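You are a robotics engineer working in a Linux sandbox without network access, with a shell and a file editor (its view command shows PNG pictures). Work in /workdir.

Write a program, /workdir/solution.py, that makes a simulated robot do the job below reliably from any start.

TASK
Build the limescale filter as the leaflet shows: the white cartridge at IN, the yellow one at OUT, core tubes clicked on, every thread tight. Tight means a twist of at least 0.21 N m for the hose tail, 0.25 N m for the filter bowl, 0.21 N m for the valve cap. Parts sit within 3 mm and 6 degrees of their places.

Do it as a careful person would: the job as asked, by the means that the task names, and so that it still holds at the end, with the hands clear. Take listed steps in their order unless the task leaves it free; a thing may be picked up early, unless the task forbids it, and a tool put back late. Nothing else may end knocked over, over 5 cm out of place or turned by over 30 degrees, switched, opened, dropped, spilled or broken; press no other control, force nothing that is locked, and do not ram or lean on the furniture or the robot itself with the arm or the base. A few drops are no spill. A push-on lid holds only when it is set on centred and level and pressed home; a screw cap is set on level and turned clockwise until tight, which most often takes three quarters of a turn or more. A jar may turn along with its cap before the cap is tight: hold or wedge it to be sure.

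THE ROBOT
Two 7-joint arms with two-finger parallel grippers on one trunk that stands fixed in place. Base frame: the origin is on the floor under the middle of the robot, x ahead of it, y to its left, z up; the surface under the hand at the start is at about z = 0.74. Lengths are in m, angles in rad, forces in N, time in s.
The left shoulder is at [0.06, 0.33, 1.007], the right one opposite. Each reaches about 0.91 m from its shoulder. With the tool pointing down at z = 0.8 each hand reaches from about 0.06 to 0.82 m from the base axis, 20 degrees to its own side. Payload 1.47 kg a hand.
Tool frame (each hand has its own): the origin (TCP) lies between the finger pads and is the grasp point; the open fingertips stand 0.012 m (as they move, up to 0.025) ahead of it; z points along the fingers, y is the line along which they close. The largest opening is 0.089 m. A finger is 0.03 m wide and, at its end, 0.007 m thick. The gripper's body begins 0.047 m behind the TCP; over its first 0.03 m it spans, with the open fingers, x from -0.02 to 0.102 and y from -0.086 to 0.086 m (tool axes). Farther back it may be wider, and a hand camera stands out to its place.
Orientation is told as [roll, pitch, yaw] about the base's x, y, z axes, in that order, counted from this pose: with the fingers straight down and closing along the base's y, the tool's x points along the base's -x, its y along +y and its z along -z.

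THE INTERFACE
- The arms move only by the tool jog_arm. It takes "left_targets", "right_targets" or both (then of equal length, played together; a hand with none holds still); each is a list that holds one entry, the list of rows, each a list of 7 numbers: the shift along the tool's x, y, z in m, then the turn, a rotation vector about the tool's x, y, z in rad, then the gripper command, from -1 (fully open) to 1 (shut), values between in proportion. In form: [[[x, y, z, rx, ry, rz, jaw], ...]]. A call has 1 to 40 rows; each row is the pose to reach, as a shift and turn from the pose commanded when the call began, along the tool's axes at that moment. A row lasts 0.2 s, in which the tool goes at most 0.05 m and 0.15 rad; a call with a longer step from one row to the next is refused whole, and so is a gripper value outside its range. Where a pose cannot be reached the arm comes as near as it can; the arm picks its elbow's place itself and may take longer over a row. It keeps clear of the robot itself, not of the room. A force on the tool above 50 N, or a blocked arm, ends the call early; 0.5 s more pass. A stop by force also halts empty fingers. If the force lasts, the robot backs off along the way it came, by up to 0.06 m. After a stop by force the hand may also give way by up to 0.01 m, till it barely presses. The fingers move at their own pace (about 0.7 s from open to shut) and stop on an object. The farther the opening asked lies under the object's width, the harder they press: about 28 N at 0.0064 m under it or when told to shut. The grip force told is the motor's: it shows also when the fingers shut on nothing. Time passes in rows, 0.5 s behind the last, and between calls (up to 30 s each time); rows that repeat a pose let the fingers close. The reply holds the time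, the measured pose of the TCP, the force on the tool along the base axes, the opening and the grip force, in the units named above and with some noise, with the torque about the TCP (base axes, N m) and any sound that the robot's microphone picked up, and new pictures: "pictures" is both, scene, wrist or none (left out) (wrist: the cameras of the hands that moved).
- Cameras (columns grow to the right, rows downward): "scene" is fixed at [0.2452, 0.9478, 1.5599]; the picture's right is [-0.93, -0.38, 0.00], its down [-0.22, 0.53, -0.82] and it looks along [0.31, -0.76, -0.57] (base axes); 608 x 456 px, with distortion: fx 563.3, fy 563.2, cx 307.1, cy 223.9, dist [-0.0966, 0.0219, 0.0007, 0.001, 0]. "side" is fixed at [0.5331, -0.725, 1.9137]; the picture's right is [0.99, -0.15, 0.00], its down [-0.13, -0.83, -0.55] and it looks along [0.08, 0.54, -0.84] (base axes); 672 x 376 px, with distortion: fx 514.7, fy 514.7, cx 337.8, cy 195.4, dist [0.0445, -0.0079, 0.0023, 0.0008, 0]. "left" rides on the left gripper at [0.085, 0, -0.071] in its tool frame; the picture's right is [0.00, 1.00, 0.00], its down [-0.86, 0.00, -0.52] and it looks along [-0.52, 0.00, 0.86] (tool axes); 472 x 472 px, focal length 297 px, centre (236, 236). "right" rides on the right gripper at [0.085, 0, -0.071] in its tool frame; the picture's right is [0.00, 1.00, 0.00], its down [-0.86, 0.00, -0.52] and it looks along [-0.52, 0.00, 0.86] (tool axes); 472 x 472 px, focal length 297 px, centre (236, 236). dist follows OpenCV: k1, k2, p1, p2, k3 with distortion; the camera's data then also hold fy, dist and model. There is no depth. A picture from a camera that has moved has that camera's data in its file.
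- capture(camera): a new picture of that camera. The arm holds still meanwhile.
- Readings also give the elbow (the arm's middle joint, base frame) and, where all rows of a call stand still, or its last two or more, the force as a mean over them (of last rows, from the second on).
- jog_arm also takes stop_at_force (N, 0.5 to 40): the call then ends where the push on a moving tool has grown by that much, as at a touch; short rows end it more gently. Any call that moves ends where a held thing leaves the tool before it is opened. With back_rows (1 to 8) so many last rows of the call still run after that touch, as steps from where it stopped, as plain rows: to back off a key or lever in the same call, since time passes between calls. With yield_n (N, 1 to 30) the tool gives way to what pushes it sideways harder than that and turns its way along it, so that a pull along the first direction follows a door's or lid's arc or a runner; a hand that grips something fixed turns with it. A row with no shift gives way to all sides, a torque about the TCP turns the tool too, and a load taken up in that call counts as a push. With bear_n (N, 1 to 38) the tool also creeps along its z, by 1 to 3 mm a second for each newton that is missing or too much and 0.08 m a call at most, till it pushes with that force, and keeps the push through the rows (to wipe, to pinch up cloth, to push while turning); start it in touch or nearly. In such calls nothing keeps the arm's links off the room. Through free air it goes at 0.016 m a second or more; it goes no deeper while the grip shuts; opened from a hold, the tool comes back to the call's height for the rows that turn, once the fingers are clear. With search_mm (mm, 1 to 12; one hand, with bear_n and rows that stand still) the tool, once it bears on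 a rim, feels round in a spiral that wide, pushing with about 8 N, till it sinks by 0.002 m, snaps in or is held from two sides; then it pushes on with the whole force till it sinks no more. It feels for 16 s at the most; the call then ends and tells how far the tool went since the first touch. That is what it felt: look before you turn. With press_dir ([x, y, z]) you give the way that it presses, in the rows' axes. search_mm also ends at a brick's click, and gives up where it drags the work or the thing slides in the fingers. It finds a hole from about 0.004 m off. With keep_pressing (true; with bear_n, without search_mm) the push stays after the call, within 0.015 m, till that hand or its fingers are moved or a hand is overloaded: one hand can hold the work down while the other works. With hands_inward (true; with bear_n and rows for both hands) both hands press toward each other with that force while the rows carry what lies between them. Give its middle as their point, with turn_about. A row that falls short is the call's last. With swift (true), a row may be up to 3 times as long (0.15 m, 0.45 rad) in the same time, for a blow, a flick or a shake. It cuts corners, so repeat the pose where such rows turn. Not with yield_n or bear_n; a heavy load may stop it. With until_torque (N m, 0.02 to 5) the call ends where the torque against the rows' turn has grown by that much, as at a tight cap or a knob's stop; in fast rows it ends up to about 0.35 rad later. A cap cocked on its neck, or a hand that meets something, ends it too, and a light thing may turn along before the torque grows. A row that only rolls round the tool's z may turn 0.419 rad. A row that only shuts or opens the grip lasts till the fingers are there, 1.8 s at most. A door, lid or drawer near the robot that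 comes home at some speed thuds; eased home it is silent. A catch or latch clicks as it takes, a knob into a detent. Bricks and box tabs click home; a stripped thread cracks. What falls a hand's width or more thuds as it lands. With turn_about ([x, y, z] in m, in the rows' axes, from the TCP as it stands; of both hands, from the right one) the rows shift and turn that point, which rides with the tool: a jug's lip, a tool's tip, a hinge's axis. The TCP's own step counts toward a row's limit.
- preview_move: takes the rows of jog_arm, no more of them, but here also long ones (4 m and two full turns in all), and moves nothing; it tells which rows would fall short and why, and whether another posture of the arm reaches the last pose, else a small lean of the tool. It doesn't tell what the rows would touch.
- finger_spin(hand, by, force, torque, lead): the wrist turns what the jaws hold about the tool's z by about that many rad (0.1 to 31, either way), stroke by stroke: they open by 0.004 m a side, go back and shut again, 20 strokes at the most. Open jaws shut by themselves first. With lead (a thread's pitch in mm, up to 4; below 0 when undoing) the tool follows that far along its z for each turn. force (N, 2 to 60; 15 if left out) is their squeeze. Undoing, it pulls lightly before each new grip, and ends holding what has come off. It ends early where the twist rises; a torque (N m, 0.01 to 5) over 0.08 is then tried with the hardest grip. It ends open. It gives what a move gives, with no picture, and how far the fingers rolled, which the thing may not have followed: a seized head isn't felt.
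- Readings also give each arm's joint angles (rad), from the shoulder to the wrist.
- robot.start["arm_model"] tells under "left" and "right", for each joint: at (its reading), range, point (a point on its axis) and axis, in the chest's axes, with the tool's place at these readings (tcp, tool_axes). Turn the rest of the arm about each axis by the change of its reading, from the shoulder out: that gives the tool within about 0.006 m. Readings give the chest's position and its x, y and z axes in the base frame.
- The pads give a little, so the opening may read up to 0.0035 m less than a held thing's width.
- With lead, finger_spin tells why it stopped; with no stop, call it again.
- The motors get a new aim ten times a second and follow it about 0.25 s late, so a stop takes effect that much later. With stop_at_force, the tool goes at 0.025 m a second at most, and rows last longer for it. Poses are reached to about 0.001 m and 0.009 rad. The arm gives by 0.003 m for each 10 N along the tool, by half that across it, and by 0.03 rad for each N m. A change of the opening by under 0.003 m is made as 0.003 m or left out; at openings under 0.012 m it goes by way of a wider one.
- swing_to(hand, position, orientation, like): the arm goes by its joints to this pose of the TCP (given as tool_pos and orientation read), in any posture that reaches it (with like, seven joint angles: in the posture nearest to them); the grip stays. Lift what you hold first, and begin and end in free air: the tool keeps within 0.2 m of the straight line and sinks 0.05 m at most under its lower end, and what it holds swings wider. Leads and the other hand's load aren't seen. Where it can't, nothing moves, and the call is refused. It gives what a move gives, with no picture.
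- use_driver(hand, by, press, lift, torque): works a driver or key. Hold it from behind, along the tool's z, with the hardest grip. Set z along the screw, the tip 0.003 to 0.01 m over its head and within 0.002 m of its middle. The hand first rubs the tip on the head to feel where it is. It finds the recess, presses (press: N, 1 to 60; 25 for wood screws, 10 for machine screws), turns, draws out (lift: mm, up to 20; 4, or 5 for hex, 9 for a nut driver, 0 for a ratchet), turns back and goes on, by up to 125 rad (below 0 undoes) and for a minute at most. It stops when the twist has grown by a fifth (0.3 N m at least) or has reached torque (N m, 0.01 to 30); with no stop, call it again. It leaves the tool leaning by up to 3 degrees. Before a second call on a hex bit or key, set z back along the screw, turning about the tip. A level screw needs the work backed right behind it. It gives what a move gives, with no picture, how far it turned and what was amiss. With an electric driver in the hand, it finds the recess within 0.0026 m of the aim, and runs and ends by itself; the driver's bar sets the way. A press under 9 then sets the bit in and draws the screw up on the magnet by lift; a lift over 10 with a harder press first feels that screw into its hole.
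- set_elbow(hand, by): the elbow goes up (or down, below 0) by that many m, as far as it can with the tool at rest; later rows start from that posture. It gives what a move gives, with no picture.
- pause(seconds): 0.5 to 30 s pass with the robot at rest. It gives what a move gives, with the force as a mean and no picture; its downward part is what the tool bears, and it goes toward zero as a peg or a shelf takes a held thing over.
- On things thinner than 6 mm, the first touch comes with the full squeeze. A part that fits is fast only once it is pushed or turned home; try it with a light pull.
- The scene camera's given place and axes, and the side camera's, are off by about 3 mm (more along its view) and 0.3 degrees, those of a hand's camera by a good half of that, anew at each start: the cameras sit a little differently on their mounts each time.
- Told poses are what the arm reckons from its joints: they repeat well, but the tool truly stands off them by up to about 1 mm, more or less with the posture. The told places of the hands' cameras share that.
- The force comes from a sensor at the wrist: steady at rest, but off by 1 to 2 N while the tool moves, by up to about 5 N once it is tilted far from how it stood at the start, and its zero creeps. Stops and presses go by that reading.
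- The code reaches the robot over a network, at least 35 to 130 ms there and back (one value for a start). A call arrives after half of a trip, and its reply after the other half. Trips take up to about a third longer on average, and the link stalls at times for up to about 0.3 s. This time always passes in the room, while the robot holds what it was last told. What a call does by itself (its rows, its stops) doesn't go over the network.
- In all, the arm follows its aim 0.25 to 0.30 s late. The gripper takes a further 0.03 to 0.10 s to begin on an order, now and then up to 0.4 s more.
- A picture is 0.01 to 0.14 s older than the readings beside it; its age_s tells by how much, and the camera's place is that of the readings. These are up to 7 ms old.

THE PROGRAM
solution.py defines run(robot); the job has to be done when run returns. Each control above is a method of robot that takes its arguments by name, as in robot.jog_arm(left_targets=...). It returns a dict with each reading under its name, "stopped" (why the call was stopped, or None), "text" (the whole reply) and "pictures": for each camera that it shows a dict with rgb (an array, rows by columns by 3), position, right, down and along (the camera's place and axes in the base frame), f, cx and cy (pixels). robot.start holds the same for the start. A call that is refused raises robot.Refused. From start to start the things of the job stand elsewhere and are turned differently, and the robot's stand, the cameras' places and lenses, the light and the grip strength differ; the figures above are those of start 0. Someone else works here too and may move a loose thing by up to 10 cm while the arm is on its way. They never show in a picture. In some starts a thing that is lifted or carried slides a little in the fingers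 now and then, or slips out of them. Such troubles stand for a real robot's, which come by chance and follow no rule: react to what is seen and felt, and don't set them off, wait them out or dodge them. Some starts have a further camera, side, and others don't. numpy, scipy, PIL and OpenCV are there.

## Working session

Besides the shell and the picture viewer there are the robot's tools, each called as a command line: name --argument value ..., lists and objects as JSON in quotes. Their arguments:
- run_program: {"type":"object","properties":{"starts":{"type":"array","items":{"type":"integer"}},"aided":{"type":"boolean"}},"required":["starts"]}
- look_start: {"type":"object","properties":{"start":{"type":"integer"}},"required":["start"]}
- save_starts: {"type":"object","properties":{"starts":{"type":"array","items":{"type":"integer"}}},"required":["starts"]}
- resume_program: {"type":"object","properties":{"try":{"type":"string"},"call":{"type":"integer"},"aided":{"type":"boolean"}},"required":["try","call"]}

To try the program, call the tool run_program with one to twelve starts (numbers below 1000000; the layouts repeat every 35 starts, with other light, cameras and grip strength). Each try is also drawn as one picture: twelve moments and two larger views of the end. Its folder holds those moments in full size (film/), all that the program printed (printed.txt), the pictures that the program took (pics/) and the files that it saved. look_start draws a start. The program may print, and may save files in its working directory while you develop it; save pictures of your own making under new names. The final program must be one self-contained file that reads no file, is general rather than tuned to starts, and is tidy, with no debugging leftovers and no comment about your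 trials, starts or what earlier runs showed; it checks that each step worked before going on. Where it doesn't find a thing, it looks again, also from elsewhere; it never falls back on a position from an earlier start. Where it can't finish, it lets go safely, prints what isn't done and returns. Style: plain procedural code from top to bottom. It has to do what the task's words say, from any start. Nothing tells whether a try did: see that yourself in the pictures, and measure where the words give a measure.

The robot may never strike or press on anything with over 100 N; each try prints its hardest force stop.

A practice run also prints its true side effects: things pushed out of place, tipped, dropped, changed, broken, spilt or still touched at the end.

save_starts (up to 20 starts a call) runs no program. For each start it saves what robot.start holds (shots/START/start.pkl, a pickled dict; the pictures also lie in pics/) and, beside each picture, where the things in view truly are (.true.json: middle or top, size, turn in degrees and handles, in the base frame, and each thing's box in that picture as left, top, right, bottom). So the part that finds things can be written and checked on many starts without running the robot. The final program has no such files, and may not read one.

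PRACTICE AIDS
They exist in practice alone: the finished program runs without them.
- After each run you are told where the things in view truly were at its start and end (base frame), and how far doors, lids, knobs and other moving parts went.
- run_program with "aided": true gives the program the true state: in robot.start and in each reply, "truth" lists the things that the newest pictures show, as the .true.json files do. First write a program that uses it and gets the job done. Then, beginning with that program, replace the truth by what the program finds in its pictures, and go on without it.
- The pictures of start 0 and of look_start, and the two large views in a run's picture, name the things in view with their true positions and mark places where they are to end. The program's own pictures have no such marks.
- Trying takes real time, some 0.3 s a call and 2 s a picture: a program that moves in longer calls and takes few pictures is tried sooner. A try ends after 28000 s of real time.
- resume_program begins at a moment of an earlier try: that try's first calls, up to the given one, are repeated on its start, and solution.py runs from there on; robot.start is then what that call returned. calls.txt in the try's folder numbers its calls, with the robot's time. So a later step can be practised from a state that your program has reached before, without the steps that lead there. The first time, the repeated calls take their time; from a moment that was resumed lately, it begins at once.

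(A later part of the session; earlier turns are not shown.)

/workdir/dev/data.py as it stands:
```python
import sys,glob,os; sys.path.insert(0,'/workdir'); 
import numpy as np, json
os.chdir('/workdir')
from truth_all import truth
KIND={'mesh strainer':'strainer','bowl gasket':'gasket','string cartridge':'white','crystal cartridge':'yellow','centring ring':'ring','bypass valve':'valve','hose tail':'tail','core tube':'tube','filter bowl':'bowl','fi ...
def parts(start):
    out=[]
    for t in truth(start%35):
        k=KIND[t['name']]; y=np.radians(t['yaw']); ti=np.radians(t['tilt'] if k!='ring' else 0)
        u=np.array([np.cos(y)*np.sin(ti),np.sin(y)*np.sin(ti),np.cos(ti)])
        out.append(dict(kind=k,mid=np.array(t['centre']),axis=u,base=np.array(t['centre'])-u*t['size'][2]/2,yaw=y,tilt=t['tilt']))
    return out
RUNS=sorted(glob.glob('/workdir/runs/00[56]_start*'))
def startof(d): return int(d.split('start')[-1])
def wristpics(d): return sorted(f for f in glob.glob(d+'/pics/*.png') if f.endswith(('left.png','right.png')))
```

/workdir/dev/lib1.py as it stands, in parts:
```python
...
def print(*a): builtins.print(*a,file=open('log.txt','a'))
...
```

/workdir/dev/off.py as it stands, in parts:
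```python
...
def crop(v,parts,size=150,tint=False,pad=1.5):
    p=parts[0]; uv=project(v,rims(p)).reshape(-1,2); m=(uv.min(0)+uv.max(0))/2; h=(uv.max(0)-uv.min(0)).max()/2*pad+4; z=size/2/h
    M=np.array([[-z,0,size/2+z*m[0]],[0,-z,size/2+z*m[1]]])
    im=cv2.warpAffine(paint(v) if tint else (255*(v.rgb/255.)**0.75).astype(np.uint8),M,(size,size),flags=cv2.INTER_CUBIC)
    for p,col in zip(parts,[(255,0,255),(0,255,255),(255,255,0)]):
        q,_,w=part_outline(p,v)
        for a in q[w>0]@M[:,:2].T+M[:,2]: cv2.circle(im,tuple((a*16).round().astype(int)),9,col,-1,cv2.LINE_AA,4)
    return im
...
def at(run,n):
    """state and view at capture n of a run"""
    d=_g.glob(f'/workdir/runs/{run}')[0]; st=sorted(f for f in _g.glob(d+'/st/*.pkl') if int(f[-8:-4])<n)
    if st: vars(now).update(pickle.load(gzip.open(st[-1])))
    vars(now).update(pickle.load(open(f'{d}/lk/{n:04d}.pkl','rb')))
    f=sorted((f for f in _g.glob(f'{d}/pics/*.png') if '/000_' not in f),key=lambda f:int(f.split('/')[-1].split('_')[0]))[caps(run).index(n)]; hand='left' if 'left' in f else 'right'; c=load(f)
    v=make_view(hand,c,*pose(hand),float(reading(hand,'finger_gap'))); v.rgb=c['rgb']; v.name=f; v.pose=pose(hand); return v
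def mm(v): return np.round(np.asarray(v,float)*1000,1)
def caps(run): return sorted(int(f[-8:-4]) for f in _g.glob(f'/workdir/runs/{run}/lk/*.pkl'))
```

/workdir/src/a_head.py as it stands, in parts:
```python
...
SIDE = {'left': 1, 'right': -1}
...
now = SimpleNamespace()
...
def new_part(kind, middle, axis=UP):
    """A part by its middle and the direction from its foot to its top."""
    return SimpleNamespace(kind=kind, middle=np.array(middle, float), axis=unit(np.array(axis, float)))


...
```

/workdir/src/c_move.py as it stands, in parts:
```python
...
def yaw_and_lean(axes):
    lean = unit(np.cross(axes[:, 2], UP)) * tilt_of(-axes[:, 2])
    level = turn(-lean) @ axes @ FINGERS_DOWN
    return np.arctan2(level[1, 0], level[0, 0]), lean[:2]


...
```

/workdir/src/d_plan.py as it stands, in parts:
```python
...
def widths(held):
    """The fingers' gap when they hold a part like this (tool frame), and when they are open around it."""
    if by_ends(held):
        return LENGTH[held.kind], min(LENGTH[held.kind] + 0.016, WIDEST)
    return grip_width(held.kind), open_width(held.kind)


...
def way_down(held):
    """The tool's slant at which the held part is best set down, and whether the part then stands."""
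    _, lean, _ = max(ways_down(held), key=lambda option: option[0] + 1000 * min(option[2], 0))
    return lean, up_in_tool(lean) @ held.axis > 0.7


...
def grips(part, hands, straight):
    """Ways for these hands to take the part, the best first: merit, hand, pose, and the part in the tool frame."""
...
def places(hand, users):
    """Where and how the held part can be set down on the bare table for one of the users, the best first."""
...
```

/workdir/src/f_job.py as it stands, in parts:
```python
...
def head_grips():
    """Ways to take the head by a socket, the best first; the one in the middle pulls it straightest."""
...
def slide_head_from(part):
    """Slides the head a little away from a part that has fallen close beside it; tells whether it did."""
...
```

```bash
cd /workdir/dev && cat > t65.py <<'E'
import off
from off import *
import glob as _g, time
for run,n,kind,xy in [('033_start317',71,'valve',(584,-1.5)),('033_start320',151,'strainer',(745,141)),('033_start322',68,'valve',(581,62.6))]:
    n=min(c for c in caps(run) if c>=n)
    at(run,n)
    p=min((p for p in now.loose if p.kind==kind),key=lambda p:np.linalg.norm(mm(p.middle[:2])-xy))
    off.pull_head=lambda o: print('   pull',mm(o))
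    print(run, slide_head_from(p), [(h,s) for h,s,_ in head_grips()[:2]])
    G=grips(p,list(SIDE),False)
    if G:
        m,h,(pt,ax),held=G[0]; now.held[h]=held
        print(widths(held),way_down(held),[ (mm(a),np.round(np.hstack(yaw_and_lean(b)),2)) for a,b in places(h,list(SIDE))[:2]])
        a,b=places(h,list(SIDE))[0]; q=new_part(kind,a+b@held.middle,b@held.axis); print(mm(q.middle),q.axis.round(2))
E
python3 t65.py; python3 t50.py 1 30 valve,strainer,tube,cap,tail 2>&1 | tail -8
```

```text
   pull [20.  0.  0.]
033_start317 True [('left', 'valve port'), ('left', 'valve port')]
(0.024, 0.04) (0.0, np.False_) [(array([398.8, 103.8, 766.9]), array([ 2.75,  0.  , -0.  ])), (array([400.9, -84.9, 766.9]), array([ 2.36,  0.  , -0.  ]))]
[408.  100.  745.9] [-0.38 -0.92  0.  ]
   pull [-19.9   1.8   0. ]
033_start320 True [('left', 'valve port'), ('left', 'valve port')]
   pull [20.   0.1  0. ]
033_start322 True [('left', 'valve port'), ('left', 'valve port')]
(0.024, 0.04) (0.0, np.False_) [(array([408. , -44. , 769.9]), array([ 2.36,  0.  , -0.  ])), (array([408. , -28. , 769.9]), array([ 2.36,  0.  , -0.  ]))]
[408.  -44.  745.9] [-0.71 -0.71  0.  ]
valve [ 639.3 -198.4] ax [1.  0.1 0. ] | r lean0.00->0.00 t90 at [392. -44.] | r lean1.05->0.52 t0 at [408. -44.] | UP 8s
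valve [552.7   1.1] ax [-0.4  0.9  0. ] | r lean0.79->0.72 t4 at [456.   5.] | UP 6s
tube [ 439.8 -239.6] ax [-0. -0. -1.] | r lean0.52->1.05 t90 at [ 424. -316.] | r lean0.52->1.05 t0 at [ 424. -252.] | UP 8s
cap [462.3 -48.6] ax [ 0.7 -0.7  0. ] | r lean0.52->1.05 t0 at [424. -44.] | UP 6s
cap [430.3 224.8] ax [ 0.9 -0.5  0. ] | l lean0.52->1.05 t0 at [408. 212.] | UP 3s
tube [ 440.9 -192. ] ax [-0.9 -0.3  0. ] | l lean0.13->0.13 t90 at [440. 164.] | l lean0.52->1.05 t0 at [440. 148.] | UP 5s
tail [555.8  74.2] ax [-0. -0. -1.] | r lean0.52->1.05 t90 at [408. 228.] | l lean0.52->1.05 t0 at [408. 228.] | UP 5s
tail [ 434.9 -255.5] ax [-0.1  1.   0. ] | r lean0.65->0.71 t12 at [ 410. -257.] | UP 3s
```

run_program --starts '[352,353,355,356,357,374,371,382,373,364,378,377]'

```text
start 352: the program ran to its end; ended at 741 s after 321 calls; force stops 0; side effects: none; picture: runs/034_start352/film.png
truly, at the start (base frame, m): filter head middle [0.651, -0.018, 0.772], turned -90.0 degrees; mesh strainer middle [0.519, 0.079, 0.758], turned 77.0 degrees; bowl gasket middle [0.64, 0.282, 0.757], turned -90.0 degrees; string cartridge middle [0.633, -0.25, 0.779], turned 141.0 degrees; centring ring middle [0.558, 0.254, 0.753], turned 170.0 degrees; mesh strainer middle [0.407, 0.017, 0.751], turned 126.0 degrees; bowl gasket middle [0.64, -0.318, 0.757], turned -90.0 degrees; crystal cartridge middle [0.63, 0.192, 0.779], turned -90.0 degrees; centring ring middle [0.502, -0.306, 0.753], turned 153.0 degrees; bypass valve middle [0.427, -0.025, 0.752], turned -127.0 degrees; hose tail middle [0.54, 0.122, 0.771], turned -90.0 degrees; core tube middle [0.555, 0.197, 0.784], turned -90.0 degrees; filter bowl middle [0.715, 0.217, 0.786], turned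 -90.0 degrees; hose tail middle [0.491, -0.24, 0.763], turned -145.0 degrees; core tube middle [0.555, -0.233, 0.784], turned -90.0 degrees; filter bowl middle [0.778, -0.284, 0.771], turned 45.0 degrees
truly, at the end (base frame, m): filter head middle [0.651, -0.018, 0.772], turned -90.0 degrees; mesh strainer middle [0.62, 0.107, 0.789], turned 153.0 degrees; bowl gasket middle [0.64, 0.282, 0.757], turned -90.0 degrees; string cartridge middle [0.633, -0.25, 0.779], turned 141.0 degrees; centring ring middle [0.558, 0.254, 0.753], turned 170.0 degrees; mesh strainer middle [0.406, 0.093, 0.751], turned 12.0 degrees; bowl gasket middle [0.64, -0.318, 0.757], turned -90.0 degrees; crystal cartridge middle [0.63, 0.192, 0.779], turned -90.0 degrees; centring ring middle [0.502, -0.306, 0.753], turned 153.0 degrees; bypass valve middle [0.6, -0.015, 0.762], turned -131.0 degrees; hose tail middle [0.54, 0.122, 0.771], turned -90.0 degrees; core tube middle [0.594, 0.138, 0.784], turned -101.0 degrees; filter bowl middle [0.715, 0.217, 0.786], turned -90.0 degrees; hose tail middle [0.495, -0.245, 0.763], turned -57.0 degrees; core tube middle [0.593, -0.179, 0.784], turned -96.0 degrees; filter bowl middle [0.408, -0.414, 0.779], turned 61.0 degrees

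start 353: the program ran to its end; ended at 513 s after 247 calls; force stops 0; side effects: none; picture: runs/034_start353/film.png
truly, at the start (base frame, m): filter head middle [0.651, -0.018, 0.772], turned -90.0 degrees; mesh strainer middle [0.531, -0.006, 0.758], turned 91.0 degrees; bowl gasket middle [0.64, 0.282, 0.757], turned -90.0 degrees; string cartridge middle [0.612, -0.242, 0.779], turned -178.0 degrees; centring ring middle [0.476, 0.278, 0.751], turned 118.0 degrees; mesh strainer middle [0.541, 0.093, 0.758], turned 4.0 degrees; bowl gasket middle [0.64, -0.318, 0.757], turned -90.0 degrees; crystal cartridge middle [0.634, 0.169, 0.779], turned -113.0 degrees; centring ring middle [0.434, -0.326, 0.746], turned -35.0 degrees; bypass valve middle [0.495, 0.042, 0.759], turned -23.0 degrees; hose tail middle [0.497, 0.081, 0.762], turned -12.0 degrees; core tube middle [0.555, 0.197, 0.784], turned -90.0 degrees; filter bowl middle [0.715, 0.217, 0.786], turned -90.0 degrees; hose tail middle [0.519, -0.132, 0.763], turned 25.0 degrees; core tube middle [0.555, -0.233, 0.784], turned -90.0 degrees; filter bowl middle [0.776, -0.243, 0.771], turned 49.0 degrees
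truly, at the end (base frame, m): filter head middle [0.651, -0.018, 0.772], turned -90.0 degrees; mesh strainer middle [0.588, 0.042, 0.758], turned 90.0 degrees; bowl gasket middle [0.64, 0.282, 0.757], turned -90.0 degrees; string cartridge middle [0.612, -0.242, 0.779], turned -178.0 degrees; centring ring middle [0.476, 0.278, 0.751], turned 118.0 degrees; mesh strainer middle [0.541, 0.093, 0.758], turned 4.0 degrees; bowl gasket middle [0.64, -0.318, 0.757], turned -90.0 degrees; crystal cartridge middle [0.634, 0.169, 0.779], turned -113.0 degrees; centring ring middle [0.434, -0.326, 0.746], turned -35.0 degrees; bypass valve middle [0.407, -0.156, 0.752], turned 4.0 degrees; hose tail middle [0.497, 0.08, 0.762], turned -26.0 degrees; core tube middle [0.58, 0.125, 0.784], turned -80.0 degrees; filter bowl middle [0.715, 0.217, 0.786], turned -90.0 degrees; hose tail middle [0.52, -0.133, 0.763], turned -64.0 degrees; core tube middle [0.593, -0.173, 0.784], turned -81.0 degrees; filter bowl middle [0.392, 0.036, 0.779], turned -53.0 degrees
Trouble: the bowl is not where it was.

start 355: the program ran to its end; ended at 1298 s after 559 calls; force stops 0; side effects: none; picture: runs/034_start355/film.png
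truly, at the start (base frame, m): filter head middle [0.663, 0.071, 0.772], turned -95.0 degrees; mesh strainer middle [0.492, 0.017, 0.758], turned 114.0 degrees; bowl gasket middle [0.64, 0.382, 0.757], turned -90.0 degrees; string cartridge middle [0.63, -0.128, 0.779], turned -90.0 degrees; centring ring middle [0.525, 0.361, 0.753], turned -55.0 degrees; mesh strainer middle [0.496, 0.055, 0.758], turned -113.0 degrees; bowl gasket middle [0.64, -0.218, 0.757], turned -90.0 degrees; crystal cartridge middle [0.636, 0.308, 0.779], turned 151.0 degrees; centring ring middle [0.558, -0.259, 0.753], turned 31.0 degrees; bypass valve middle [0.541, 0.035, 0.759], turned -15.0 degrees; hose tail middle [0.434, 0.217, 0.756], turned 36.0 degrees; core tube middle [0.555, 0.297, 0.784], turned -90.0 degrees; filter bowl middle [0.717, 0.278, 0.774], turned -170.0 degrees; hose tail middle [0.425, -0.07, 0.755], turned 53.0 degrees; core tube middle [0.555, -0.133, 0.784], turned -90.0 degrees; filter bowl middle [0.725, -0.174, 0.774], turned -104.0 degrees
truly, at the end (base frame, m): filter head middle [0.663, 0.071, 0.772], turned -95.0 degrees; mesh strainer middle [0.564, 0.103, 0.755], turned 85.0 degrees; bowl gasket middle [0.64, 0.382, 0.757], turned -90.0 degrees; string cartridge middle [0.63, -0.129, 0.779], turned -90.0 degrees; centring ring middle [0.525, 0.361, 0.753], turned -55.0 degrees; mesh strainer middle [0.614, -0.107, 0.758], turned -10.0 degrees; bowl gasket middle [0.64, -0.218, 0.757], turned -90.0 degrees; crystal cartridge middle [0.636, 0.308, 0.779], turned 151.0 degrees; centring ring middle [0.558, -0.259, 0.753], turned 31.0 degrees; bypass valve middle [0.61, 0.061, 0.762], turned -9.0 degrees; hose tail middle [0.434, 0.217, 0.756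], turned 36.0 degrees; core tube middle [0.555, 0.297, 0.784], turned -90.0 degrees; filter bowl middle [0.488, 0.534, 0.779], turned 123.0 degrees; hose tail middle [0.425, -0.07, 0.755], turned 53.0 degrees; core tube middle [0.555, -0.133, 0.784], turned -90.0 degrees; filter bowl middle [0.393, 0.038, 0.779], turned 135.0 degrees

start 356: the simulator could not run this start; take another

start 357: the program ran to its end; ended at 925 s after 434 calls; force stops 0; side effects: none; picture: runs/034_start357/film.png
truly, at the start (base frame, m): filter head middle [0.651, 0.032, 0.772], turned -90.0 degrees; mesh strainer middle [0.547, 0.175, 0.758], turned -113.0 degrees; bowl gasket middle [0.64, 0.332, 0.757], turned -90.0 degrees; string cartridge middle [0.63, -0.178, 0.779], turned -90.0 degrees; centring ring middle [0.55, 0.303, 0.753], turned 77.0 degrees; mesh strainer middle [0.504, -0.005, 0.758], turned -118.0 degrees; bowl gasket middle [0.64, -0.268, 0.757], turned -90.0 degrees; crystal cartridge middle [0.63, 0.242, 0.779], turned -90.0 degrees; centring ring middle [0.551, -0.34, 0.75], turned 124.0 degrees; bypass valve middle [0.547, 0.142, 0.759], turned -147.0 degrees; hose tail middle [0.502, 0.145, 0.763], turned 7.0 degrees; core tube middle [0.555, 0.247, 0.784], turned -90.0 degrees; filter bowl middle [0.715, 0.267, 0.786], turned -90.0 degrees; hose tail middle [0.507, -0.202, 0.763], turned -127.0 degrees; core tube middle [0.555, -0.183, 0.784], turned -90.0 degrees; filter bowl middle [0.719, -0.326, 0.772], turned -8.0 degrees
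truly, at the end (base frame, m): filter head middle [0.651, 0.032, 0.772], turned -90.0 degrees; mesh strainer middle [0.547, 0.175, 0.758], turned -113.0 degrees; bowl gasket middle [0.64, 0.332, 0.757], turned -90.0 degrees; string cartridge middle [0.63, -0.178, 0.779], turned -90.0 degrees; centring ring middle [0.585, 0.154, 0.755], turned 141.0 degrees; mesh strainer middle [0.338, 0.016, 0.748], turned -98.0 degrees; bowl gasket middle [0.641, -0.084, 0.79], turned -72.0 degrees; crystal cartridge middle [0.41, 0.247, 0.772], turned -115.0 degrees; centring ring middle [0.551, -0.341, 0.75], turned 124.0 degrees; bypass valve middle [0.547, 0.142, 0.759], turned -148.0 degrees; hose tail middle [0.502, 0.145, 0.763], turned 7.0 degrees; core tube middle [0.555, 0.247, 0.784], turned -90.0 degrees; filter bowl middle [0.715, 0.267, 0.786], turned -90.0 degrees; hose tail middle [0.407, -0.127, 0.764], turned 0.0 degrees; core tube middle [0.555, -0.183, 0.784], turned -90.0 degrees; filter bowl middle [0.393, -0.028, 0.779], turned 124.0 degrees

start 374: the program ran to its end; ended at 1371 s after 630 calls; force stops 0; side effects: none; picture: runs/034_start374/film.png
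truly, at the start (base frame, m): filter head middle [0.736, 0.079, 0.772], turned 90.0 degrees; mesh strainer middle [0.561, 0.147, 0.758], turned -117.0 degrees; bowl gasket middle [0.69, 0.382, 0.757], turned -90.0 degrees; string cartridge middle [0.657, -0.13, 0.779], turned -131.0 degrees; centring ring middle [0.473, 0.372, 0.746], turned -137.0 degrees; mesh strainer middle [0.547, -0.021, 0.758], turned -138.0 degrees; bowl gasket middle [0.69, -0.218, 0.757], turned -90.0 degrees; crystal cartridge middle [0.662, 0.284, 0.779], turned 44.0 degrees; centring ring middle [0.592, -0.256, 0.753], turned 147.0 degrees; bypass valve middle [0.466, 0.161, 0.752], turned -12.0 degrees; hose tail middle [0.562, 0.211, 0.763], turned -177.0 degrees; core tube middle [0.605, 0.297, 0.784], turned -90.0 degrees; filter bowl middle [0.765, 0.317, 0.786], turned -90.0 degrees; hose tail middle [0.59, -0.058, 0.771], turned -90.0 degrees; core tube middle [0.605, -0.133, 0.784], turned -90.0 degrees; filter bowl middle [0.791, -0.164, 0.774], turned -142.0 degrees
truly, at the end (base frame, m): filter head middle [0.699, 0.098, 0.772], turned 91.0 degrees; mesh strainer middle [0.694, 0.216, 0.792], turned -107.0 degrees; bowl gasket middle [0.693, 0.15, 0.783], turned -132.0 degrees; string cartridge middle [0.696, 0.046, 0.813], turned 84.0 degrees; centring ring middle [0.473, 0.372, 0.746], turned -137.0 degrees; mesh strainer middle [0.696, -0.02, 0.792], turned -131.0 degrees; bowl gasket middle [0.696, 0.046, 0.783], turned 85.0 degrees; crystal cartridge middle [0.695, 0.151, 0.813], turned 61.0 degrees; centring ring middle [0.696, 0.046, 0.851], turned 119.0 degrees; bypass valve middle [0.725, 0.098, 0.793], turned -9.0 degrees; hose tail middle [0.694, 0.216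, 0.806], turned 68.0 degrees; core tube middle [0.694, 0.15, 0.818], turned -85.0 degrees; filter bowl middle [0.766, 0.317, 0.786], turned -90.0 degrees; hose tail middle [0.696, -0.02, 0.806], turned -104.0 degrees; core tube middle [0.695, 0.046, 0.818], turned -116.0 degrees; filter bowl middle [0.441, -0.188, 0.779], turned -66.0 degrees
Trouble: the part slipped out of the fingers.
Trouble: the part slipped out of the fingers.
Trouble: the head is out of reach.
Trouble: the head is out of reach.
Trouble: the head is out of reach.
Trouble: the head is out of reach.
Trouble: the head is out of reach.
Trouble: the head is out of reach.
Trouble: the head is out of reach.
Trouble: the head is out of reach.
Stopped: the same step went wrong again and again.
Not done: ring at the OUT neck, bowl at the IN neck, bowl at the OUT neck.

start 371: the program ran to its end; ended at 1435 s after 565 calls; force stops 0; side effects: none; picture: runs/034_start371/film.png
truly, at the start (base frame, m): filter head middle [0.639, 0.111, 0.772], turned 84.0 degrees; mesh strainer middle [0.41, 0.036, 0.751], turned -55.0 degrees; bowl gasket middle [0.64, 0.382, 0.757], turned -90.0 degrees; string cartridge middle [0.67, -0.139, 0.779], turned 122.0 degrees; centring ring middle [0.497, 0.35, 0.753], turned 73.0 degrees; mesh strainer middle [0.428, 0.098, 0.751], turned -144.0 degrees; bowl gasket middle [0.64, -0.218, 0.757], turned -90.0 degrees; crystal cartridge middle [0.602, 0.307, 0.779], turned 7.0 degrees; centring ring middle [0.533, -0.284, 0.751], turned 25.0 degrees; bypass valve middle [0.507, 0.151, 0.759], turned 32.0 degrees; hose tail middle [0.467, 0.001, 0.756], turned -89.0 degrees; core tube middle [0.555, 0.297, 0.784], turned -90.0 degrees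; filter bowl middle [0.715, 0.317, 0.786], turned -90.0 degrees; hose tail middle [0.517, -0.068, 0.763], turned -97.0 degrees; core tube middle [0.555, -0.133, 0.784], turned -90.0 degrees; filter bowl middle [0.741, -0.13, 0.774], turned 93.0 degrees
truly, at the end (base frame, m): filter head middle [0.64, 0.111, 0.772], turned 83.0 degrees; mesh strainer middle [0.622, -0.005, 0.792], turned -74.0 degrees; bowl gasket middle [0.642, 0.164, 0.783], turned -141.0 degrees; string cartridge middle [0.63, 0.06, 0.813], turned 132.0 degrees; centring ring middle [0.642, 0.163, 0.851], turned -161.0 degrees; mesh strainer middle [0.65, 0.23, 0.792], turned -132.0 degrees; bowl gasket middle [0.63, 0.061, 0.783], turned -36.0 degrees; crystal cartridge middle [0.642, 0.163, 0.813], turned 0.0 degrees; centring ring middle [0.629, 0.06, 0.851], turned -14.0 degrees; bypass valve middle [0.665, 0.108, 0.793], turned 0.0 degrees; hose tail middle [0.622, -0.005, 0.806], turned 41.0 degrees; core tube middle [0.642, 0.163, 0.819], turned -99.0 degrees; filter bowl middle [0.642, 0.163, 0.824], turned -102.0 degrees; hose tail middle [0.65, 0.229, 0.806], turned 57.0 degrees; core tube middle [0.63, 0.06, 0.819], turned -78.0 degrees; filter bowl middle [0.63, 0.06, 0.824], turned -127.0 degrees
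Trouble: the part slipped out of the fingers.
The filter is built.

start 382: the program ran to its end; ended at 1658 s after 641 calls; force stops 0; side effects: none; picture: runs/034_start382/film.png
truly, at the start (base frame, m): filter head middle [0.663, 0.001, 0.772], turned 92.0 degrees; mesh strainer middle [0.424, 0.062, 0.751], turned 110.0 degrees; bowl gasket middle [0.64, 0.282, 0.757], turned -90.0 degrees; string cartridge middle [0.61, -0.243, 0.779], turned -91.0 degrees; centring ring middle [0.476, 0.28, 0.751], turned -131.0 degrees; mesh strainer middle [0.477, 0.106, 0.751], turned -36.0 degrees; bowl gasket middle [0.64, -0.318, 0.757], turned -90.0 degrees; crystal cartridge middle [0.6, 0.21, 0.779], turned -101.0 degrees; centring ring middle [0.403, -0.397, 0.746], turned -160.0 degrees; bypass valve middle [0.409, -0.116, 0.752], turned 169.0 degrees; hose tail middle [0.546, 0.051, 0.763], turned 53.0 degrees; core tube middle [0.555, 0.197, 0.784], turned -90.0 degrees; filter bowl middle [0.715, 0.217, 0.786], turned -90.0 degrees; hose tail middle [0.526, -0.159, 0.763], turned 21.0 degrees; core tube middle [0.555, -0.233, 0.784], turned -90.0 degrees; filter bowl middle [0.503, -0.231, 0.772], turned -81.0 degrees
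truly, at the end (base frame, m): filter head middle [0.659, 0.003, 0.772], turned 92.0 degrees; mesh strainer middle [0.66, -0.115, 0.792], turned 95.0 degrees; bowl gasket middle [0.653, 0.055, 0.783], turned -132.0 degrees; string cartridge middle [0.657, -0.049, 0.813], turned -80.0 degrees; centring ring middle [0.653, 0.055, 0.851], turned 137.0 degrees; mesh strainer middle [0.651, 0.121, 0.792], turned -59.0 degrees; bowl gasket middle [0.657, -0.05, 0.783], turned -48.0 degrees; crystal cartridge middle [0.654, 0.054, 0.813], turned -113.0 degrees; centring ring middle [0.657, -0.049, 0.851], turned -127.0 degrees; bypass valve middle [0.686, 0.004, 0.793], turned -179.0 degrees; hose tail middle [0.651, 0.121, 0.806], turned 116.0 degrees; core tube middle [0.654, 0.055, 0.819], turned -100.0 degrees; filter bowl middle [0.654, 0.055, 0.824], turned -123.0 degrees; hose tail middle [0.66, -0.115, 0.806], turned 82.0 degrees; core tube middle [0.657, -0.049, 0.819], turned -83.0 degrees; filter bowl middle [0.657, -0.049, 0.824], turned 107.0 degrees
Trouble: the gasket does not go down the IN neck.
Trouble: the gasket does not go down the OUT neck.
Trouble: the gasket does not go down the OUT neck.
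The filter is built.

start 373: the simulator could not run this start; take another

start 364: the program ran to its end; ended at 1529 s after 624 calls; force stops 0; side effects: none; picture: runs/034_start364/film.png
truly, at the start (base frame, m): filter head middle [0.651, 0.082, 0.772], turned -90.0 degrees; mesh strainer middle [0.44, 0.219, 0.751], turned 131.0 degrees; bowl gasket middle [0.64, 0.382, 0.757], turned -90.0 degrees; string cartridge middle [0.625, -0.147, 0.779], turned -179.0 degrees; centring ring middle [0.441, 0.375, 0.746], turned -166.0 degrees; mesh strainer middle [0.522, 0.187, 0.758], turned -145.0 degrees; bowl gasket middle [0.64, -0.218, 0.757], turned -90.0 degrees; crystal cartridge middle [0.641, 0.269, 0.779], turned 30.0 degrees; centring ring middle [0.519, -0.245, 0.753], turned 164.0 degrees; bypass valve middle [0.53, -0.029, 0.759], turned 96.0 degrees; hose tail middle [0.419, 0.033, 0.756], turned 4.0 degrees; core tube middle [0.555, 0.297, 0.784], turned -90.0 degrees; filter bowl middle [0.715, 0.317, 0.786], turned -90.0 degrees; hose tail middle [0.724, -0.233, 0.763], turned 4.0 degrees; core tube middle [0.555, -0.133, 0.784], turned -90.0 degrees; filter bowl middle [0.725, -0.145, 0.774], turned 140.0 degrees
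truly, at the end (base frame, m): filter head middle [0.653, 0.083, 0.772], turned -90.0 degrees; mesh strainer middle [0.658, 0.202, 0.792], turned 153.0 degrees; bowl gasket middle [0.657, 0.136, 0.783], turned -63.0 degrees; string cartridge middle [0.658, 0.136, 0.813], turned -154.0 degrees; centring ring middle [0.658, 0.135, 0.851], turned 172.0 degrees; mesh strainer middle [0.656, -0.034, 0.792], turned -163.0 degrees; bowl gasket middle [0.657, 0.031, 0.783], turned -26.0 degrees; crystal cartridge middle [0.657, 0.032, 0.813], turned 33.0 degrees; centring ring middle [0.657, 0.031, 0.851], turned -176.0 degrees; bypass valve middle [0.627, 0.084, 0.793], turned 112.0 degrees; hose tail middle [0.658, 0.201, 0.806], turned 57.0 degrees; core tube middle [0.658, 0.135, 0.819], turned -105.0 degrees; filter bowl middle [0.658, 0.135, 0.824], turned -99.0 degrees; hose tail middle [0.657, -0.035, 0.806], turned -84.0 degrees; core tube middle [0.657, 0.031, 0.819], turned -83.0 degrees; filter bowl middle [0.657, 0.031, 0.824], turned 140.0 degrees
Trouble: the part slipped out of the fingers.
The filter is built.

start 378: the program ran to its end; ended at 1479 s after 597 calls; force stops 0; side effects: none; picture: runs/034_start378/film.png
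truly, at the start (base frame, m): filter head middle [0.651, 0.082, 0.772], turned -90.0 degrees; mesh strainer middle [0.419, 0.046, 0.751], turned 95.0 degrees; bowl gasket middle [0.64, 0.382, 0.757], turned -90.0 degrees; string cartridge middle [0.646, -0.151, 0.779], turned -67.0 degrees; centring ring middle [0.549, 0.364, 0.753], turned 21.0 degrees; mesh strainer middle [0.511, 0.04, 0.758], turned 159.0 degrees; bowl gasket middle [0.64, -0.218, 0.757], turned -90.0 degrees; crystal cartridge middle [0.648, 0.293, 0.779], turned -75.0 degrees; centring ring middle [0.483, -0.21, 0.753], turned 152.0 degrees; bypass valve middle [0.47, 0.224, 0.746], turned -87.0 degrees; hose tail middle [0.413, 0.171, 0.756], turned -111.0 degrees; core tube middle [0.555, 0.297, 0.784], turned -90.0 degrees; filter bowl middle [0.729, 0.314, 0.774], turned -90.0 degrees; hose tail middle [0.497, -0.05, 0.763], turned 157.0 degrees; core tube middle [0.555, -0.133, 0.784], turned -90.0 degrees; filter bowl middle [0.775, -0.173, 0.772], turned 34.0 degrees
truly, at the end (base frame, m): filter head middle [0.654, 0.084, 0.772], turned -91.0 degrees; mesh strainer middle [0.661, 0.202, 0.792], turned 119.0 degrees; bowl gasket middle [0.659, 0.136, 0.783], turned -144.0 degrees; string cartridge middle [0.659, 0.135, 0.813], turned -22.0 degrees; centring ring middle [0.659, 0.135, 0.851], turned 11.0 degrees; mesh strainer middle [0.656, -0.035, 0.792], turned 130.0 degrees; bowl gasket middle [0.657, 0.031, 0.783], turned -1.0 degrees; crystal cartridge middle [0.658, 0.031, 0.813], turned -93.0 degrees; centring ring middle [0.658, 0.032, 0.851], turned 47.0 degrees; bypass valve middle [0.628, 0.084, 0.793], turned -22.0 degrees; hose tail middle [0.66, 0.202, 0.806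], turned 50.0 degrees; core tube middle [0.659, 0.136, 0.819], turned -107.0 degrees; filter bowl middle [0.659, 0.136, 0.824], turned 58.0 degrees; hose tail middle [0.656, -0.034, 0.806], turned -53.0 degrees; core tube middle [0.657, 0.032, 0.819], turned -89.0 degrees; filter bowl middle [0.657, 0.032, 0.824], turned 128.0 degrees
The filter is built.

start 377: the simulator could not run this start; take another
```

```bash
cd /workdir; grep -E "reach|pulled|=====|TROUBLE|search|  head " runs/034_start374/log.txt | cut -c1-190 | tail -120
```

```text
[0 0s r0] ===== survey
[46 95s r258] ===== stand_bowls_up
[60 130s r344] ===== fit valve valve port
[60 130s r344]    reach -37.5 [0. 0. 0.]
[65 143s r368]    head 0.76 [1.8 1.2 0. ] [ 0.1 -0.1  0. ] yaw 1.5642
[69 152s r396] pulled left valve port [ 2.27 -0.18 -0.15] [-42.  18.   0.] [-38.   18.8   0.6] None [ 6.3 -2.3  1. ]
[72 155s r403]    head 0.78 [ 0.4 -0.6  0. ] [ 0.  -0.1  0. ] yaw 1.5675
[72 155s r403]    reach 1.2 [-37.5  18.    0. ]
[83 169s r431]    head 0.59 [-0.2  0.2  0. ] [-0.1 -0.1  0. ] yaw 1.5690
[91 177s r451]    head 0.51 [0.2 0.2 0. ] [-0.1 -0.2  0. ] yaw 1.5678
[91 177s r451] ===== fit strainer IN port
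[91 177s r451]    reach 1.4 [-37.5  18.    0. ]
[104 198s r489]    head 0.59 [-1.4 -2.1  0. ] [ 0.2 -0.1  0. ] yaw 1.5593
[112 205s r511]    head 0.56 [ 0.2 -0.3  0. ] [-0.  0.  0.] yaw 1.5603
[112 205s r511] ===== fit strainer OUT port
[112 205s r511]    reach 0.9 [-37.5  18.    0. ]
[117 217s r530]    head 0.65 [0.1 2.8 0. ] [-0. -0.  0.] yaw 1.5711
[121 223s r544] pulled left valve port [ 1.75 -0.16 -0.03] [-4.5  0.   0. ] [-0.6 -0.1  0.1] None [ 7.  -1.5  0.8]
[124 226s r553]    head 0.67 [ 0.7 -0.1  0. ] [ 0.  -0.1  0. ] yaw 1.5703
[124 226s r553]    reach 1.2 [-37.4  17.8   0. ]
[134 237s r574]    head 0.71 [0.  0.6 0. ] [-0. -0.  0.] yaw 1.5703
[142 246s r607]    head 0.76 [0.4 0.2 0. ] [ 0.  -0.1  0. ] yaw 1.5664
[142 246s r607] ===== fit cap valve port
[142 246s r607]    reach 1.7 [-37.4  17.8   0. ]
[152 258s r630]    head 0.66 [ 0.2 -0.3  0. ] [-0.1 -0.1  0. ] yaw 1.5695
[193 391s r1720]    head 0.57 [1.2 0.7 0. ] [-0.1 -0.2  0. ] yaw 1.5706
[193 391s r1720] ===== fit tail IN port
[193 391s r1720]    reach 0.5 [-37.4  17.8   0. ]
[196 400s r1738]    head 0.54 [-0.2  0.1  0. ] [-0.  -0.2  0. ] yaw 1.5700
[200 408s r1755] pulled left OUT neck [ 1.29  0.   -0.  ] [-4.6  0.2  0. ] [-1.3  0.  -0.1] None [ 7.  -1.1  0.8]
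[203 411s r1765]    head 0.7 [-0.4  1.   0. ] [ 0.  -0.2  0. ] yaw 1.5771
[203 411s r1765]    reach 1.8 [-38.7  18.6   0. ]
[216 436s r1815]    head 0.8 [-0.5 -1.4  0. ] [-0.  0.  0.] yaw 1.5798
[254 559s r2225]    head 0.66 [-0.4 -0.2  0. ] [ 0.  -0.1  0. ] yaw 1.5791
[254 559s r2225] ===== fit tail OUT port
[254 559s r2225]    reach 2.0 [-38.7  18.6   0. ]
[267 603s r2305] TROUBLE the part slipped out of the fingers
[278 623s r2347] ===== fit tail OUT port
[278 623s r2347]    reach 2.0 [-38.7  18.6   0. ]
[292 662s r2416]    reach 2.0 [-38.7  18.6   0. ]
[307 702s r2494]    reach 2.0 [-38.7  18.6   0. ]
[317 724s r2526] TROUBLE the part slipped out of the fingers
[353 791s r2658] ===== fit tail OUT port
[353 791s r2658]    reach 2.0 [-38.7  18.6   0. ]
[363 808s r2693]    head 0.62 [2.  2.5 0. ] [ 0.3 -0.   0. ] yaw 1.5734
[394 917s r3048]    head 0.67 [ 1.2 -0.1  0. ] [ 0.1 -0.1  0. ] yaw 1.5628
[394 917s r3048] ===== fit gasket IN neck
[394 917s r3048]    reach 2.2 [-38.7  18.6   0. ]
[411 950s r3123]    reach 2.2 [-38.7  18.6   0. ]
[425 978s r3176]    head 0.79 [ 1.  -0.7  0. ] [-0.1  0.   0. ] yaw 1.5728
[431 988s r3201]    head 0.68 [ 0.1 -0.2  0. ] [ 0.  -0.1  0. ] yaw 1.5785
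[431 988s r3201] ===== fit gasket OUT neck
[431 988s r3201]    reach 0.9 [-38.7  18.6   0. ]
[434 992s r3211]    head 0.62 [0.4 0.9 0. ] [ 0.  -0.2  0. ] yaw 1.5774
[438 1000s r3229] pulled left OUT neck [ 1.29  0.   -0.  ] [-3.3 -0.6  0. ] [-0.9  0.2  0. ] None [ 5.9 -2.3  0.1]
[441 1003s r3240]    head 0.67 [-0.4  0.1  0. ] [-0.  -0.3  0. ] yaw 1.5822
[441 1003s r3240]    reach 1.7 [-39.8  18.7   0. ]
[453 1022s r3284]    head 0.61 [0.4 0.1 0. ] [ 0.2 -0.1  0. ] yaw 1.5765
[459 1031s r3305]    head 0.58 [-0.4  0.1  0. ] [-0.  -0.2  0. ] yaw 1.5800
[459 1031s r3306] ===== fit tube IN neck
[459 1031s r3306]    reach 1.7 [-39.8  18.7   0. ]
[473 1067s r3374]    reach 1.7 [-39.8  18.7   0. ]
[487 1097s r3425]    head 0.63 [ 0.3 -0.7  0. ] [-0.3  0.3  0. ] yaw 1.5829
[497 1115s r3476]    head 0.59 [ 0.7 -0.5  0. ] [-0.3  0.4  0. ] yaw 1.5840
[497 1115s r3476] ===== fit tube OUT neck
[497 1115s r3476]    reach 1.1 [-39.8  18.7   0. ]
[507 1134s r3510]    head 0.67 [0.2 0.6 0. ] [ 0.  -0.2  0. ] yaw 1.5806
[520 1154s r3579]    head 0.63 [0.1 0.4 0. ] [-0.  -0.3  0. ] yaw 1.5795
[520 1154s r3579] ===== fit white cartridge IN neck
[520 1154s r3579]    reach 1.5 [-39.8  18.7   0. ]
[535 1191s r3655]    reach 1.5 [-39.8  18.7   0. ]
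[548 1221s r3710]    head 0.59 [-0.1 -0.7  0. ] [0.1 0.3 0. ] yaw 1.5809
[556 1236s r3750]    head 0.62 [-1.  -0.3  0. ] [0.1 0.1 0. ] yaw 1.5716
[556 1236s r3750] ===== fit yellow cartridge OUT neck
[556 1236s r3750]    reach 2.1 [-39.8  18.7   0. ]
[567 1255s r3792]    head 0.73 [0.3 0.7 0. ] [ 0.1 -0.   0. ] yaw 1.5757
[575 1270s r3831]    head 0.5 [ 0.2 -0.4  0. ] [-0.  -0.2  0. ] yaw 1.5715
[575 1270s r3831] ===== fit ring IN neck
[575 1270s r3831]    reach 1.6 [-39.8  18.7   0. ]
[589 1301s r3893]    reach 1.6 [-39.8  18.7   0. ]
[603 1331s r3940]    head 0.66 [1.1 0.3 0. ] [-0.1 -0.1  0. ] yaw 1.5765
[614 1346s r3985]    head 0.52 [1.5 0.3 0. ] [0.1 0.  0. ] yaw 1.5776
[614 1346s r3985] ===== fit ring OUT neck
[614 1346s r3985]    reach -0.5 [-39.8  18.7   0. ]
[614 1346s r3985] TROUBLE the head is out of reach
[614 1346s r3985] ===== fit ring OUT neck
[614 1346s r3985]    reach -0.5 [-39.8  18.7   0. ]
[614 1346s r3985] TROUBLE the head is out of reach
[619 1355s r3999] ===== fit ring OUT neck
[619 1355s r3999]    reach -0.5 [-39.8  18.7   0. ]
[619 1355s r3999] TROUBLE the head is out of reach
[621 1357s r4003] ===== fit ring OUT neck
[621 1357s r4003]    reach -0.5 [-39.8  18.7   0. ]
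[621 1357s r4003] TROUBLE the head is out of reach
[623 1360s r4007] ===== fit ring OUT neck
[623 1360s r4007]    reach -0.5 [-39.8  18.7   0. ]
[623 1360s r4008] TROUBLE the head is out of reach
[625 1363s r4012] ===== fit ring OUT neck
[625 1363s r4012]    reach -0.5 [-39.8  18.7   0. ]
[625 1363s r4012] TROUBLE the head is out of reach
[627 1365s r4016] ===== fit ring OUT neck
[627 1365s r4016]    reach -0.5 [-39.8  18.7   0. ]
[627 1365s r4016] TROUBLE the head is out of reach
[629 1367s r4020] ===== fit ring OUT neck
[629 1367s r4020]    reach -0.5 [-39.8  18.7   0. ]
[629 1367s r4020] TROUBLE the head is out of reach
```

```bash
cd /workdir && awk '/===== fit gasket IN/{f=1} /===== fit tube IN/{f=0} f' runs/034_start382/log.txt | cut -c1-190
```

```text
[276 739s r2493] ===== fit gasket IN neck
[278 744s r2500] grip gas(641.5,-319.4,756.7 m0.96) right merit 2.99 [ 643.3 -341.9  780.8] [-3.06 -0.    0.  ] [  0.  -22.6  24.1] [-0. -0. -1.]
[280 749s r2507]    again gas(641.5,-319.4,756.7 m0.96) -> gas(640.5,-319.6,756.8) 1.25
[283 754s r2517]    no floor -0.0 [-1.6 -0.2  3.5]
[285 757s r2526]    closed 0.0103 [0.8 0.1 0.9]
[286 757s r2528]    held [ -0.4 -22.   22.5] [ 0.3  0.6 -0.7] [-0.004  0.032 -0.999] 0.71
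[290 764s r2546]    held [ -1.5 -22.2  23. ] [-1.1 -0.1  0.5] [ 0.002  0.029 -1.   ] 0.77
[290 764s r2546]    head 0.4 [1.3 0.9 0. ] [-0.1  0.   0. ] yaw 1.6011
[292 769s r2559]    hooked [0.5 1.3 1.9] [-2.6 -1.5 -2.2]
[296 774s r2569]    head 0.62 [ 0.8 -3.7  0. ] [ 0.  -0.2  0. ] yaw 1.6079
[296 774s r2569]    seated gasket [-0.6  0.2  2. ] 0.54 [0.57 0.24]
[298 779s r2579]    gasket tips 794.1 0.0453 True
[299 797s r2643]    rubbed [ -1.7  -2.5 785.8] [-1.1 -1.3  4.3] the right tool went since the first touch: [-0.0022, -0.0027, -0.0007]
[302 800s r2651]    head 0.6 [0.1 0.3 0. ] [ 0.  -0.1  0. ] yaw 1.6075
[302 800s r2651]    seated gasket [-0.3  0.2  1. ] 0.43 [0.21 0.29]
[303 804s r2661]    gasket tips 786.7 0.0453 True
[306 809s r2672]    head 0.68 [-0.4  0.8  0. ] [-0. -0.  0.] yaw 1.6054
[306 809s r2672]    seated gasket [ 0.1  0.  -1.1] 0.11 [-0.01  0.33]
[308 814s r2680]    gasket tips 801.0 0.0453 True
[309 826s r2726]    rubbed [ -4.3  -9.1 797.2] [1.8 0.2 4.6] the right tool went since the first touch: [-0.0049, -0.0087, -0.0038]
[312 830s r2733]    head 0.63 [ 0.2 -0.3  0. ] [-0.  -0.1  0. ] yaw 1.6077
[312 830s r2733]    seated gasket [-0.1 -0.2 -0.1] 0.35 [0.18 0.29]
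[313 834s r2742]    gasket tips 785.0 0.0453 True
[313 834s r2742] TROUBLE the gasket does not go down the IN neck
[314 835s r2746] ===== fit gasket IN neck
[317 838s r2751]    head 0.67 [ 0.4 -0.3  0. ] [-0.  -0.1  0. ] yaw 1.6083
[320 841s r2756]    head 0.65 [-0.3  0.2  0. ] [-0.  -0.1  0. ] yaw 1.6079
[320 841s r2756]    seated gasket [-0.1 -0.3  0.1] 0.78 [0.71 0.27]
[320 841s r2756] ===== fit gasket OUT neck
[322 845s r2763] grip gas(641.0,283.7,757.0 m0.99) left merit 2.60 [641.7 306.2 781.1] [ 3.11 -0.   -0.  ] [ 0.  22.6 24.1] [-0. -0. -1.]
[324 850s r2771]    again gas(641.0,283.7,757.0 m0.99) -> gas(640.4,283.8,757.1) 1.19
[327 856s r2780]    no floor -0.0 [-0.9 -0.5  2.8]
[329 859s r2790]    closed 0.0103 [0.1 0.7 1.1]
[330 859s r2792]    held [-0.1 21.5 22.5] [ 0.  -1.1 -0.6] [ 0.004 -0.011 -1.   ] 0.66
[334 865s r2810]    held [-0.8 22.  22.1] [-0.7  0.5 -0.4] [-0.008 -0.008 -1.   ] 0.77
[334 865s r2810]    head 0.36 [ 1.6 -0.2  0. ] [-0.   0.4  0. ] yaw 1.6100
[336 871s r2825]    hooked [ 0.3 -4.6  2.1] [-4.4  7.  -5. ]
[340 876s r2839]    head 0.54 [-2.4  2.8  0. ] [0.1 0.8 0. ] yaw 1.6083
[340 876s r2839]    seated gasket [-0.5 -0.3  0.6] 0.39 [0.45 0.27]
[342 880s r2848]    gasket tips 795.6 0.0471 True
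[343 880s r2872]    NOTE the left tool went since the first touch: [-0.0004, 0.0008, -0.007] | stopped in row 2 (left hand): it sank and bears again, or is held from two sides; the commanded
[343 887s r2872]    rubbed [4.000e-01 1.700e+00 7.887e+02] [-0.7 -0.6  0.6] the left tool went since the first touch: [-0.0004, 0.0008, -0.007] | stopped in row 2 (left hand): it sank and be
[346 889s r2879]    head 0.58 [ 0.3 -0.5  0. ] [0.1 0.3 0. ] yaw 1.6077
[346 889s r2879]    seated gasket [-0.2 -0.   1.9] 0.46 [0.32 0.27]
[350 894s r2885]    nudge [ 1.  -0.6  0.7] [ 0.2  0.6 -0.3] [ 0.1  0.6 -0.3] [ 0.1  0.6 -0.3] [-0.5 -0.8  0.8]
[351 897s r2891]    gasket tips 789.3 0.0467 True
[354 902s r2902]    head 0.56 [-0.7 -1.2  0. ] [0.1 0.3 0. ] yaw 1.6097
[354 902s r2902]    seated gasket [-0.1 -0.2  1.5] 0.15 [0.13 0.25]
[357 907s r2911]    gasket tips 800.6 0.0467 True
[358 907s r2955]    NOTE the left tool went since the first touch: [-0.0028, -0.0006, -0.0101] | stopped in row 2 (left hand): it sank and bears again, or is held from two sides; the command
[358 919s r2955]    rubbed [-2.400e+00  3.000e-01  7.877e+02] [-0.2 -0.3  1.2] the left tool went since the first touch: [-0.0028, -0.0006, -0.0101] | stopped in row 2 (left hand): it sank a
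[361 923s r2964]    head 0.56 [-0.   0.9  0. ] [0.  0.2 0. ] yaw 1.6068
[361 923s r2964]    seated gasket [-0.  -0.1  0.7] 0.39 [0.26 0.29]
[363 929s r2973]    gasket tips 786.8 0.0467 True
[363 929s r2973] TROUBLE the gasket does not go down the OUT neck
[364 930s r2976] ===== fit gasket OUT neck
[367 933s r2983]    head 0.55 [-0.1  0.1  0. ] [0.1 0.2 0. ] yaw 1.6065
[370 936s r2988]    head 0.57 [ 0.2 -0.5  0. ] [0.  0.4 0. ] yaw 1.6088
[370 936s r2988]    seated gasket [-0.2 -0.4  0.8] 0.36 [0.47 0.29]
[373 942s r2998]    gasket tips 795.6 0.0471 True
[374 942s r3025]    NOTE the left tool went since the first touch: [-0.0019, 0.0006, -0.0063] | stopped in row 2 (left hand): it sank and bears again, or is held from two sides; the commande
[374 949s r3025]    rubbed [ -0.9   1.3 789.3] [0.8 0.4 0.9] the left tool went since the first touch: [-0.0019, 0.0006, -0.0063] | stopped in row 2 (left hand): it sank and bears again, or 
[377 954s r3036]    head 0.54 [-0.2 -0.4  0. ] [0.1 0.6 0. ] yaw 1.6088
[377 954s r3036]    seated gasket [-0.2 -0.6 -0.9] 0.21 [0.42 0.35]
[378 958s r3044]    gasket tips 786.3 0.0467 True
[381 964s r3055]    head 0.63 [-0.6 -1.1  0. ] [0.  0.3 0. ] yaw 1.6106
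[381 964s r3056]    seated gasket [-0.2  0.1  0.7] 0.13 [0.13 0.27]
[383 968s r3063]    gasket tips 799.8 0.0467 True
[384 986s r3127]    rubbed [-9.000e-01  7.000e-01  7.978e+02] [-0.8  2.1  4.1] the left tool went since the first touch: [-0.001, 0.0003, -0.0018]
[387 990s r3136]    head 0.55 [ 0.2 -0.4  0. ] [0.1 0.2 0. ] yaw 1.6074
[387 990s r3136]    seated gasket [-0.1 -0.2  0.4] 0.3 [0.16 0.29]
[388 993s r3143]    gasket tips 800.6 0.0467 True
[389 1010s r3213]    rubbed [  3.9  10.9 796.6] [-3.4 -1.   5.6] the left tool went since the first touch: [0.0038, 0.0105, -0.004]
[389 1010s r3213] TROUBLE the gasket does not go down the OUT neck
[392 1018s r3227]    swing left [ 0.34  0.7   0.12  1.04 -0.06  1.41  0.12] [ 0.34  0.25  0.09  1.61 -0.02  1.28 -2.13] 
[393 1020s r3229]    swing right [ 0.14  0.29 -0.57  1.6   0.16  1.29 -2.25] [-0.34  0.25 -0.01  1.61  0.    1.28 -2.14] 
[393 1020s r3229] ===== fit gasket OUT neck
[396 1023s r3236]    head 0.68 [0.5 0.3 0. ] [0.  0.2 0. ] yaw 1.6115
[399 1026s r3242]    head 0.71 [ 0.5 -0.1  0. ] [0.  0.2 0. ] yaw 1.6113
[399 1026s r3242]    seated gasket [0.  0.2 1.9] 0.38 [0.4  0.25]
[400 1030s r3249]    gasket tips 801.0 0.0467 True
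[401 1030s r3278]    NOTE the left tool went since the first touch: [0.0013, 0.0054, -0.0056] | stopped in row 2 (left hand): it sank and bears again, or is held from two sides; the commande
[401 1037s r3278]    rubbed [  1.6   5.  795.2] [ 0.1 -0.7  0. ] the left tool went since the first touch: [0.0013, 0.0054, -0.0056] | stopped in row 2 (left hand): it sank and bears again, 
[404 1040s r3284]    head 0.79 [ 0.1 -0.1  0. ] [0.  0.2 0. ] yaw 1.6101
[404 1040s r3284]    seated gasket [-0.6 -0.2  0.2] 0.9 [0.7 0.3]
```

```bash
cd /workdir && ls runs/034_start382/ov | sed -n '/0286/,/0346/p' | tr '\n' ' '; python3 - <<'E'
from PIL import Image
import glob
fs=sorted(glob.glob('/workdir/runs/034_start382/ov/0290*')+glob.glob('/workdir/runs/034_start382/ov/0334*'))
fs=[f for f in fs]; print(fs)
g=[sorted(glob.glob(f'/workdir/runs/034_start382/ov/{n}*'),key=lambda f:__import__('os').path.getmtime(f)) for n in ('0290','0296','0334','0340')]
ims=[Image.open(x[-1] if i%2==0 else x[0]) for i,x in enumerate(g)]
M=Image.new('RGB',(1400,1400))
for i,im in enumerate(ims): M.paste(im.crop((122,122,822,822)),(i%2*700,i//2*700))
M.save('/workdir/pics/m.png')
E
grep -E "  head " runs/034_start382/log.txt | awk '{print $5}' | tr '\n' ' '; grep mount runs/034_start382/log.txt
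```

```text
0286_1.jpg 0290_2.jpg 0290_3.jpg 0296_4.jpg 0296_5.jpg 0302_6.jpg 0302_7.jpg 0306_8.jpg 0306_9.jpg 0312_0.jpg 0312_1.jpg 0317_2.jpg 0320_3.jpg 0320_4.jpg 0324_5.jpg 0330_6.jpg 0334_7.jpg 0334_8.jpg 0340_0.jpg 0340_9.jpg 0346_1.jpg ['/workdir/runs/034_start382/ov/0290_2.jpg', '/workdir/runs/034_start382/ov/0290_3.jpg', '/workdir/runs/034_start382/ov/0334_7.jpg', '/workdir/runs/034_start382/ov/0334_8.jpg']
0.59 0.54 0.61 0.49 0.76 0.71 0.66 0.63 0.53 0.69 0.72 0.67 0.73 0.66 0.4 0.62 0.6 0.68 0.63 0.67 0.65 0.36 0.54 0.58 0.56 0.56 0.55 0.57 0.54 0.63 0.55 0.68 0.71 0.79 0.8 0.81 0.69 0.66 0.87 0.61 0.59 0.52 0.53 0.68 0.57 0.61 0.59 0.6 0.74 0.8 0.61 0.57 [23 28s r66] mount left [0.6598 0.0024 1.6022] 0.65 [-1.2  1.4 -0.  -1.1 -0.7  1.8] sag -1.3
[33 46s r104] mount right [ 6.6080e-01 -1.0000e-04  1.6035e+00] 0.79 [-0.1 -0.8 -0.4  0.3 -4.8  2.1] sag -0.8
```

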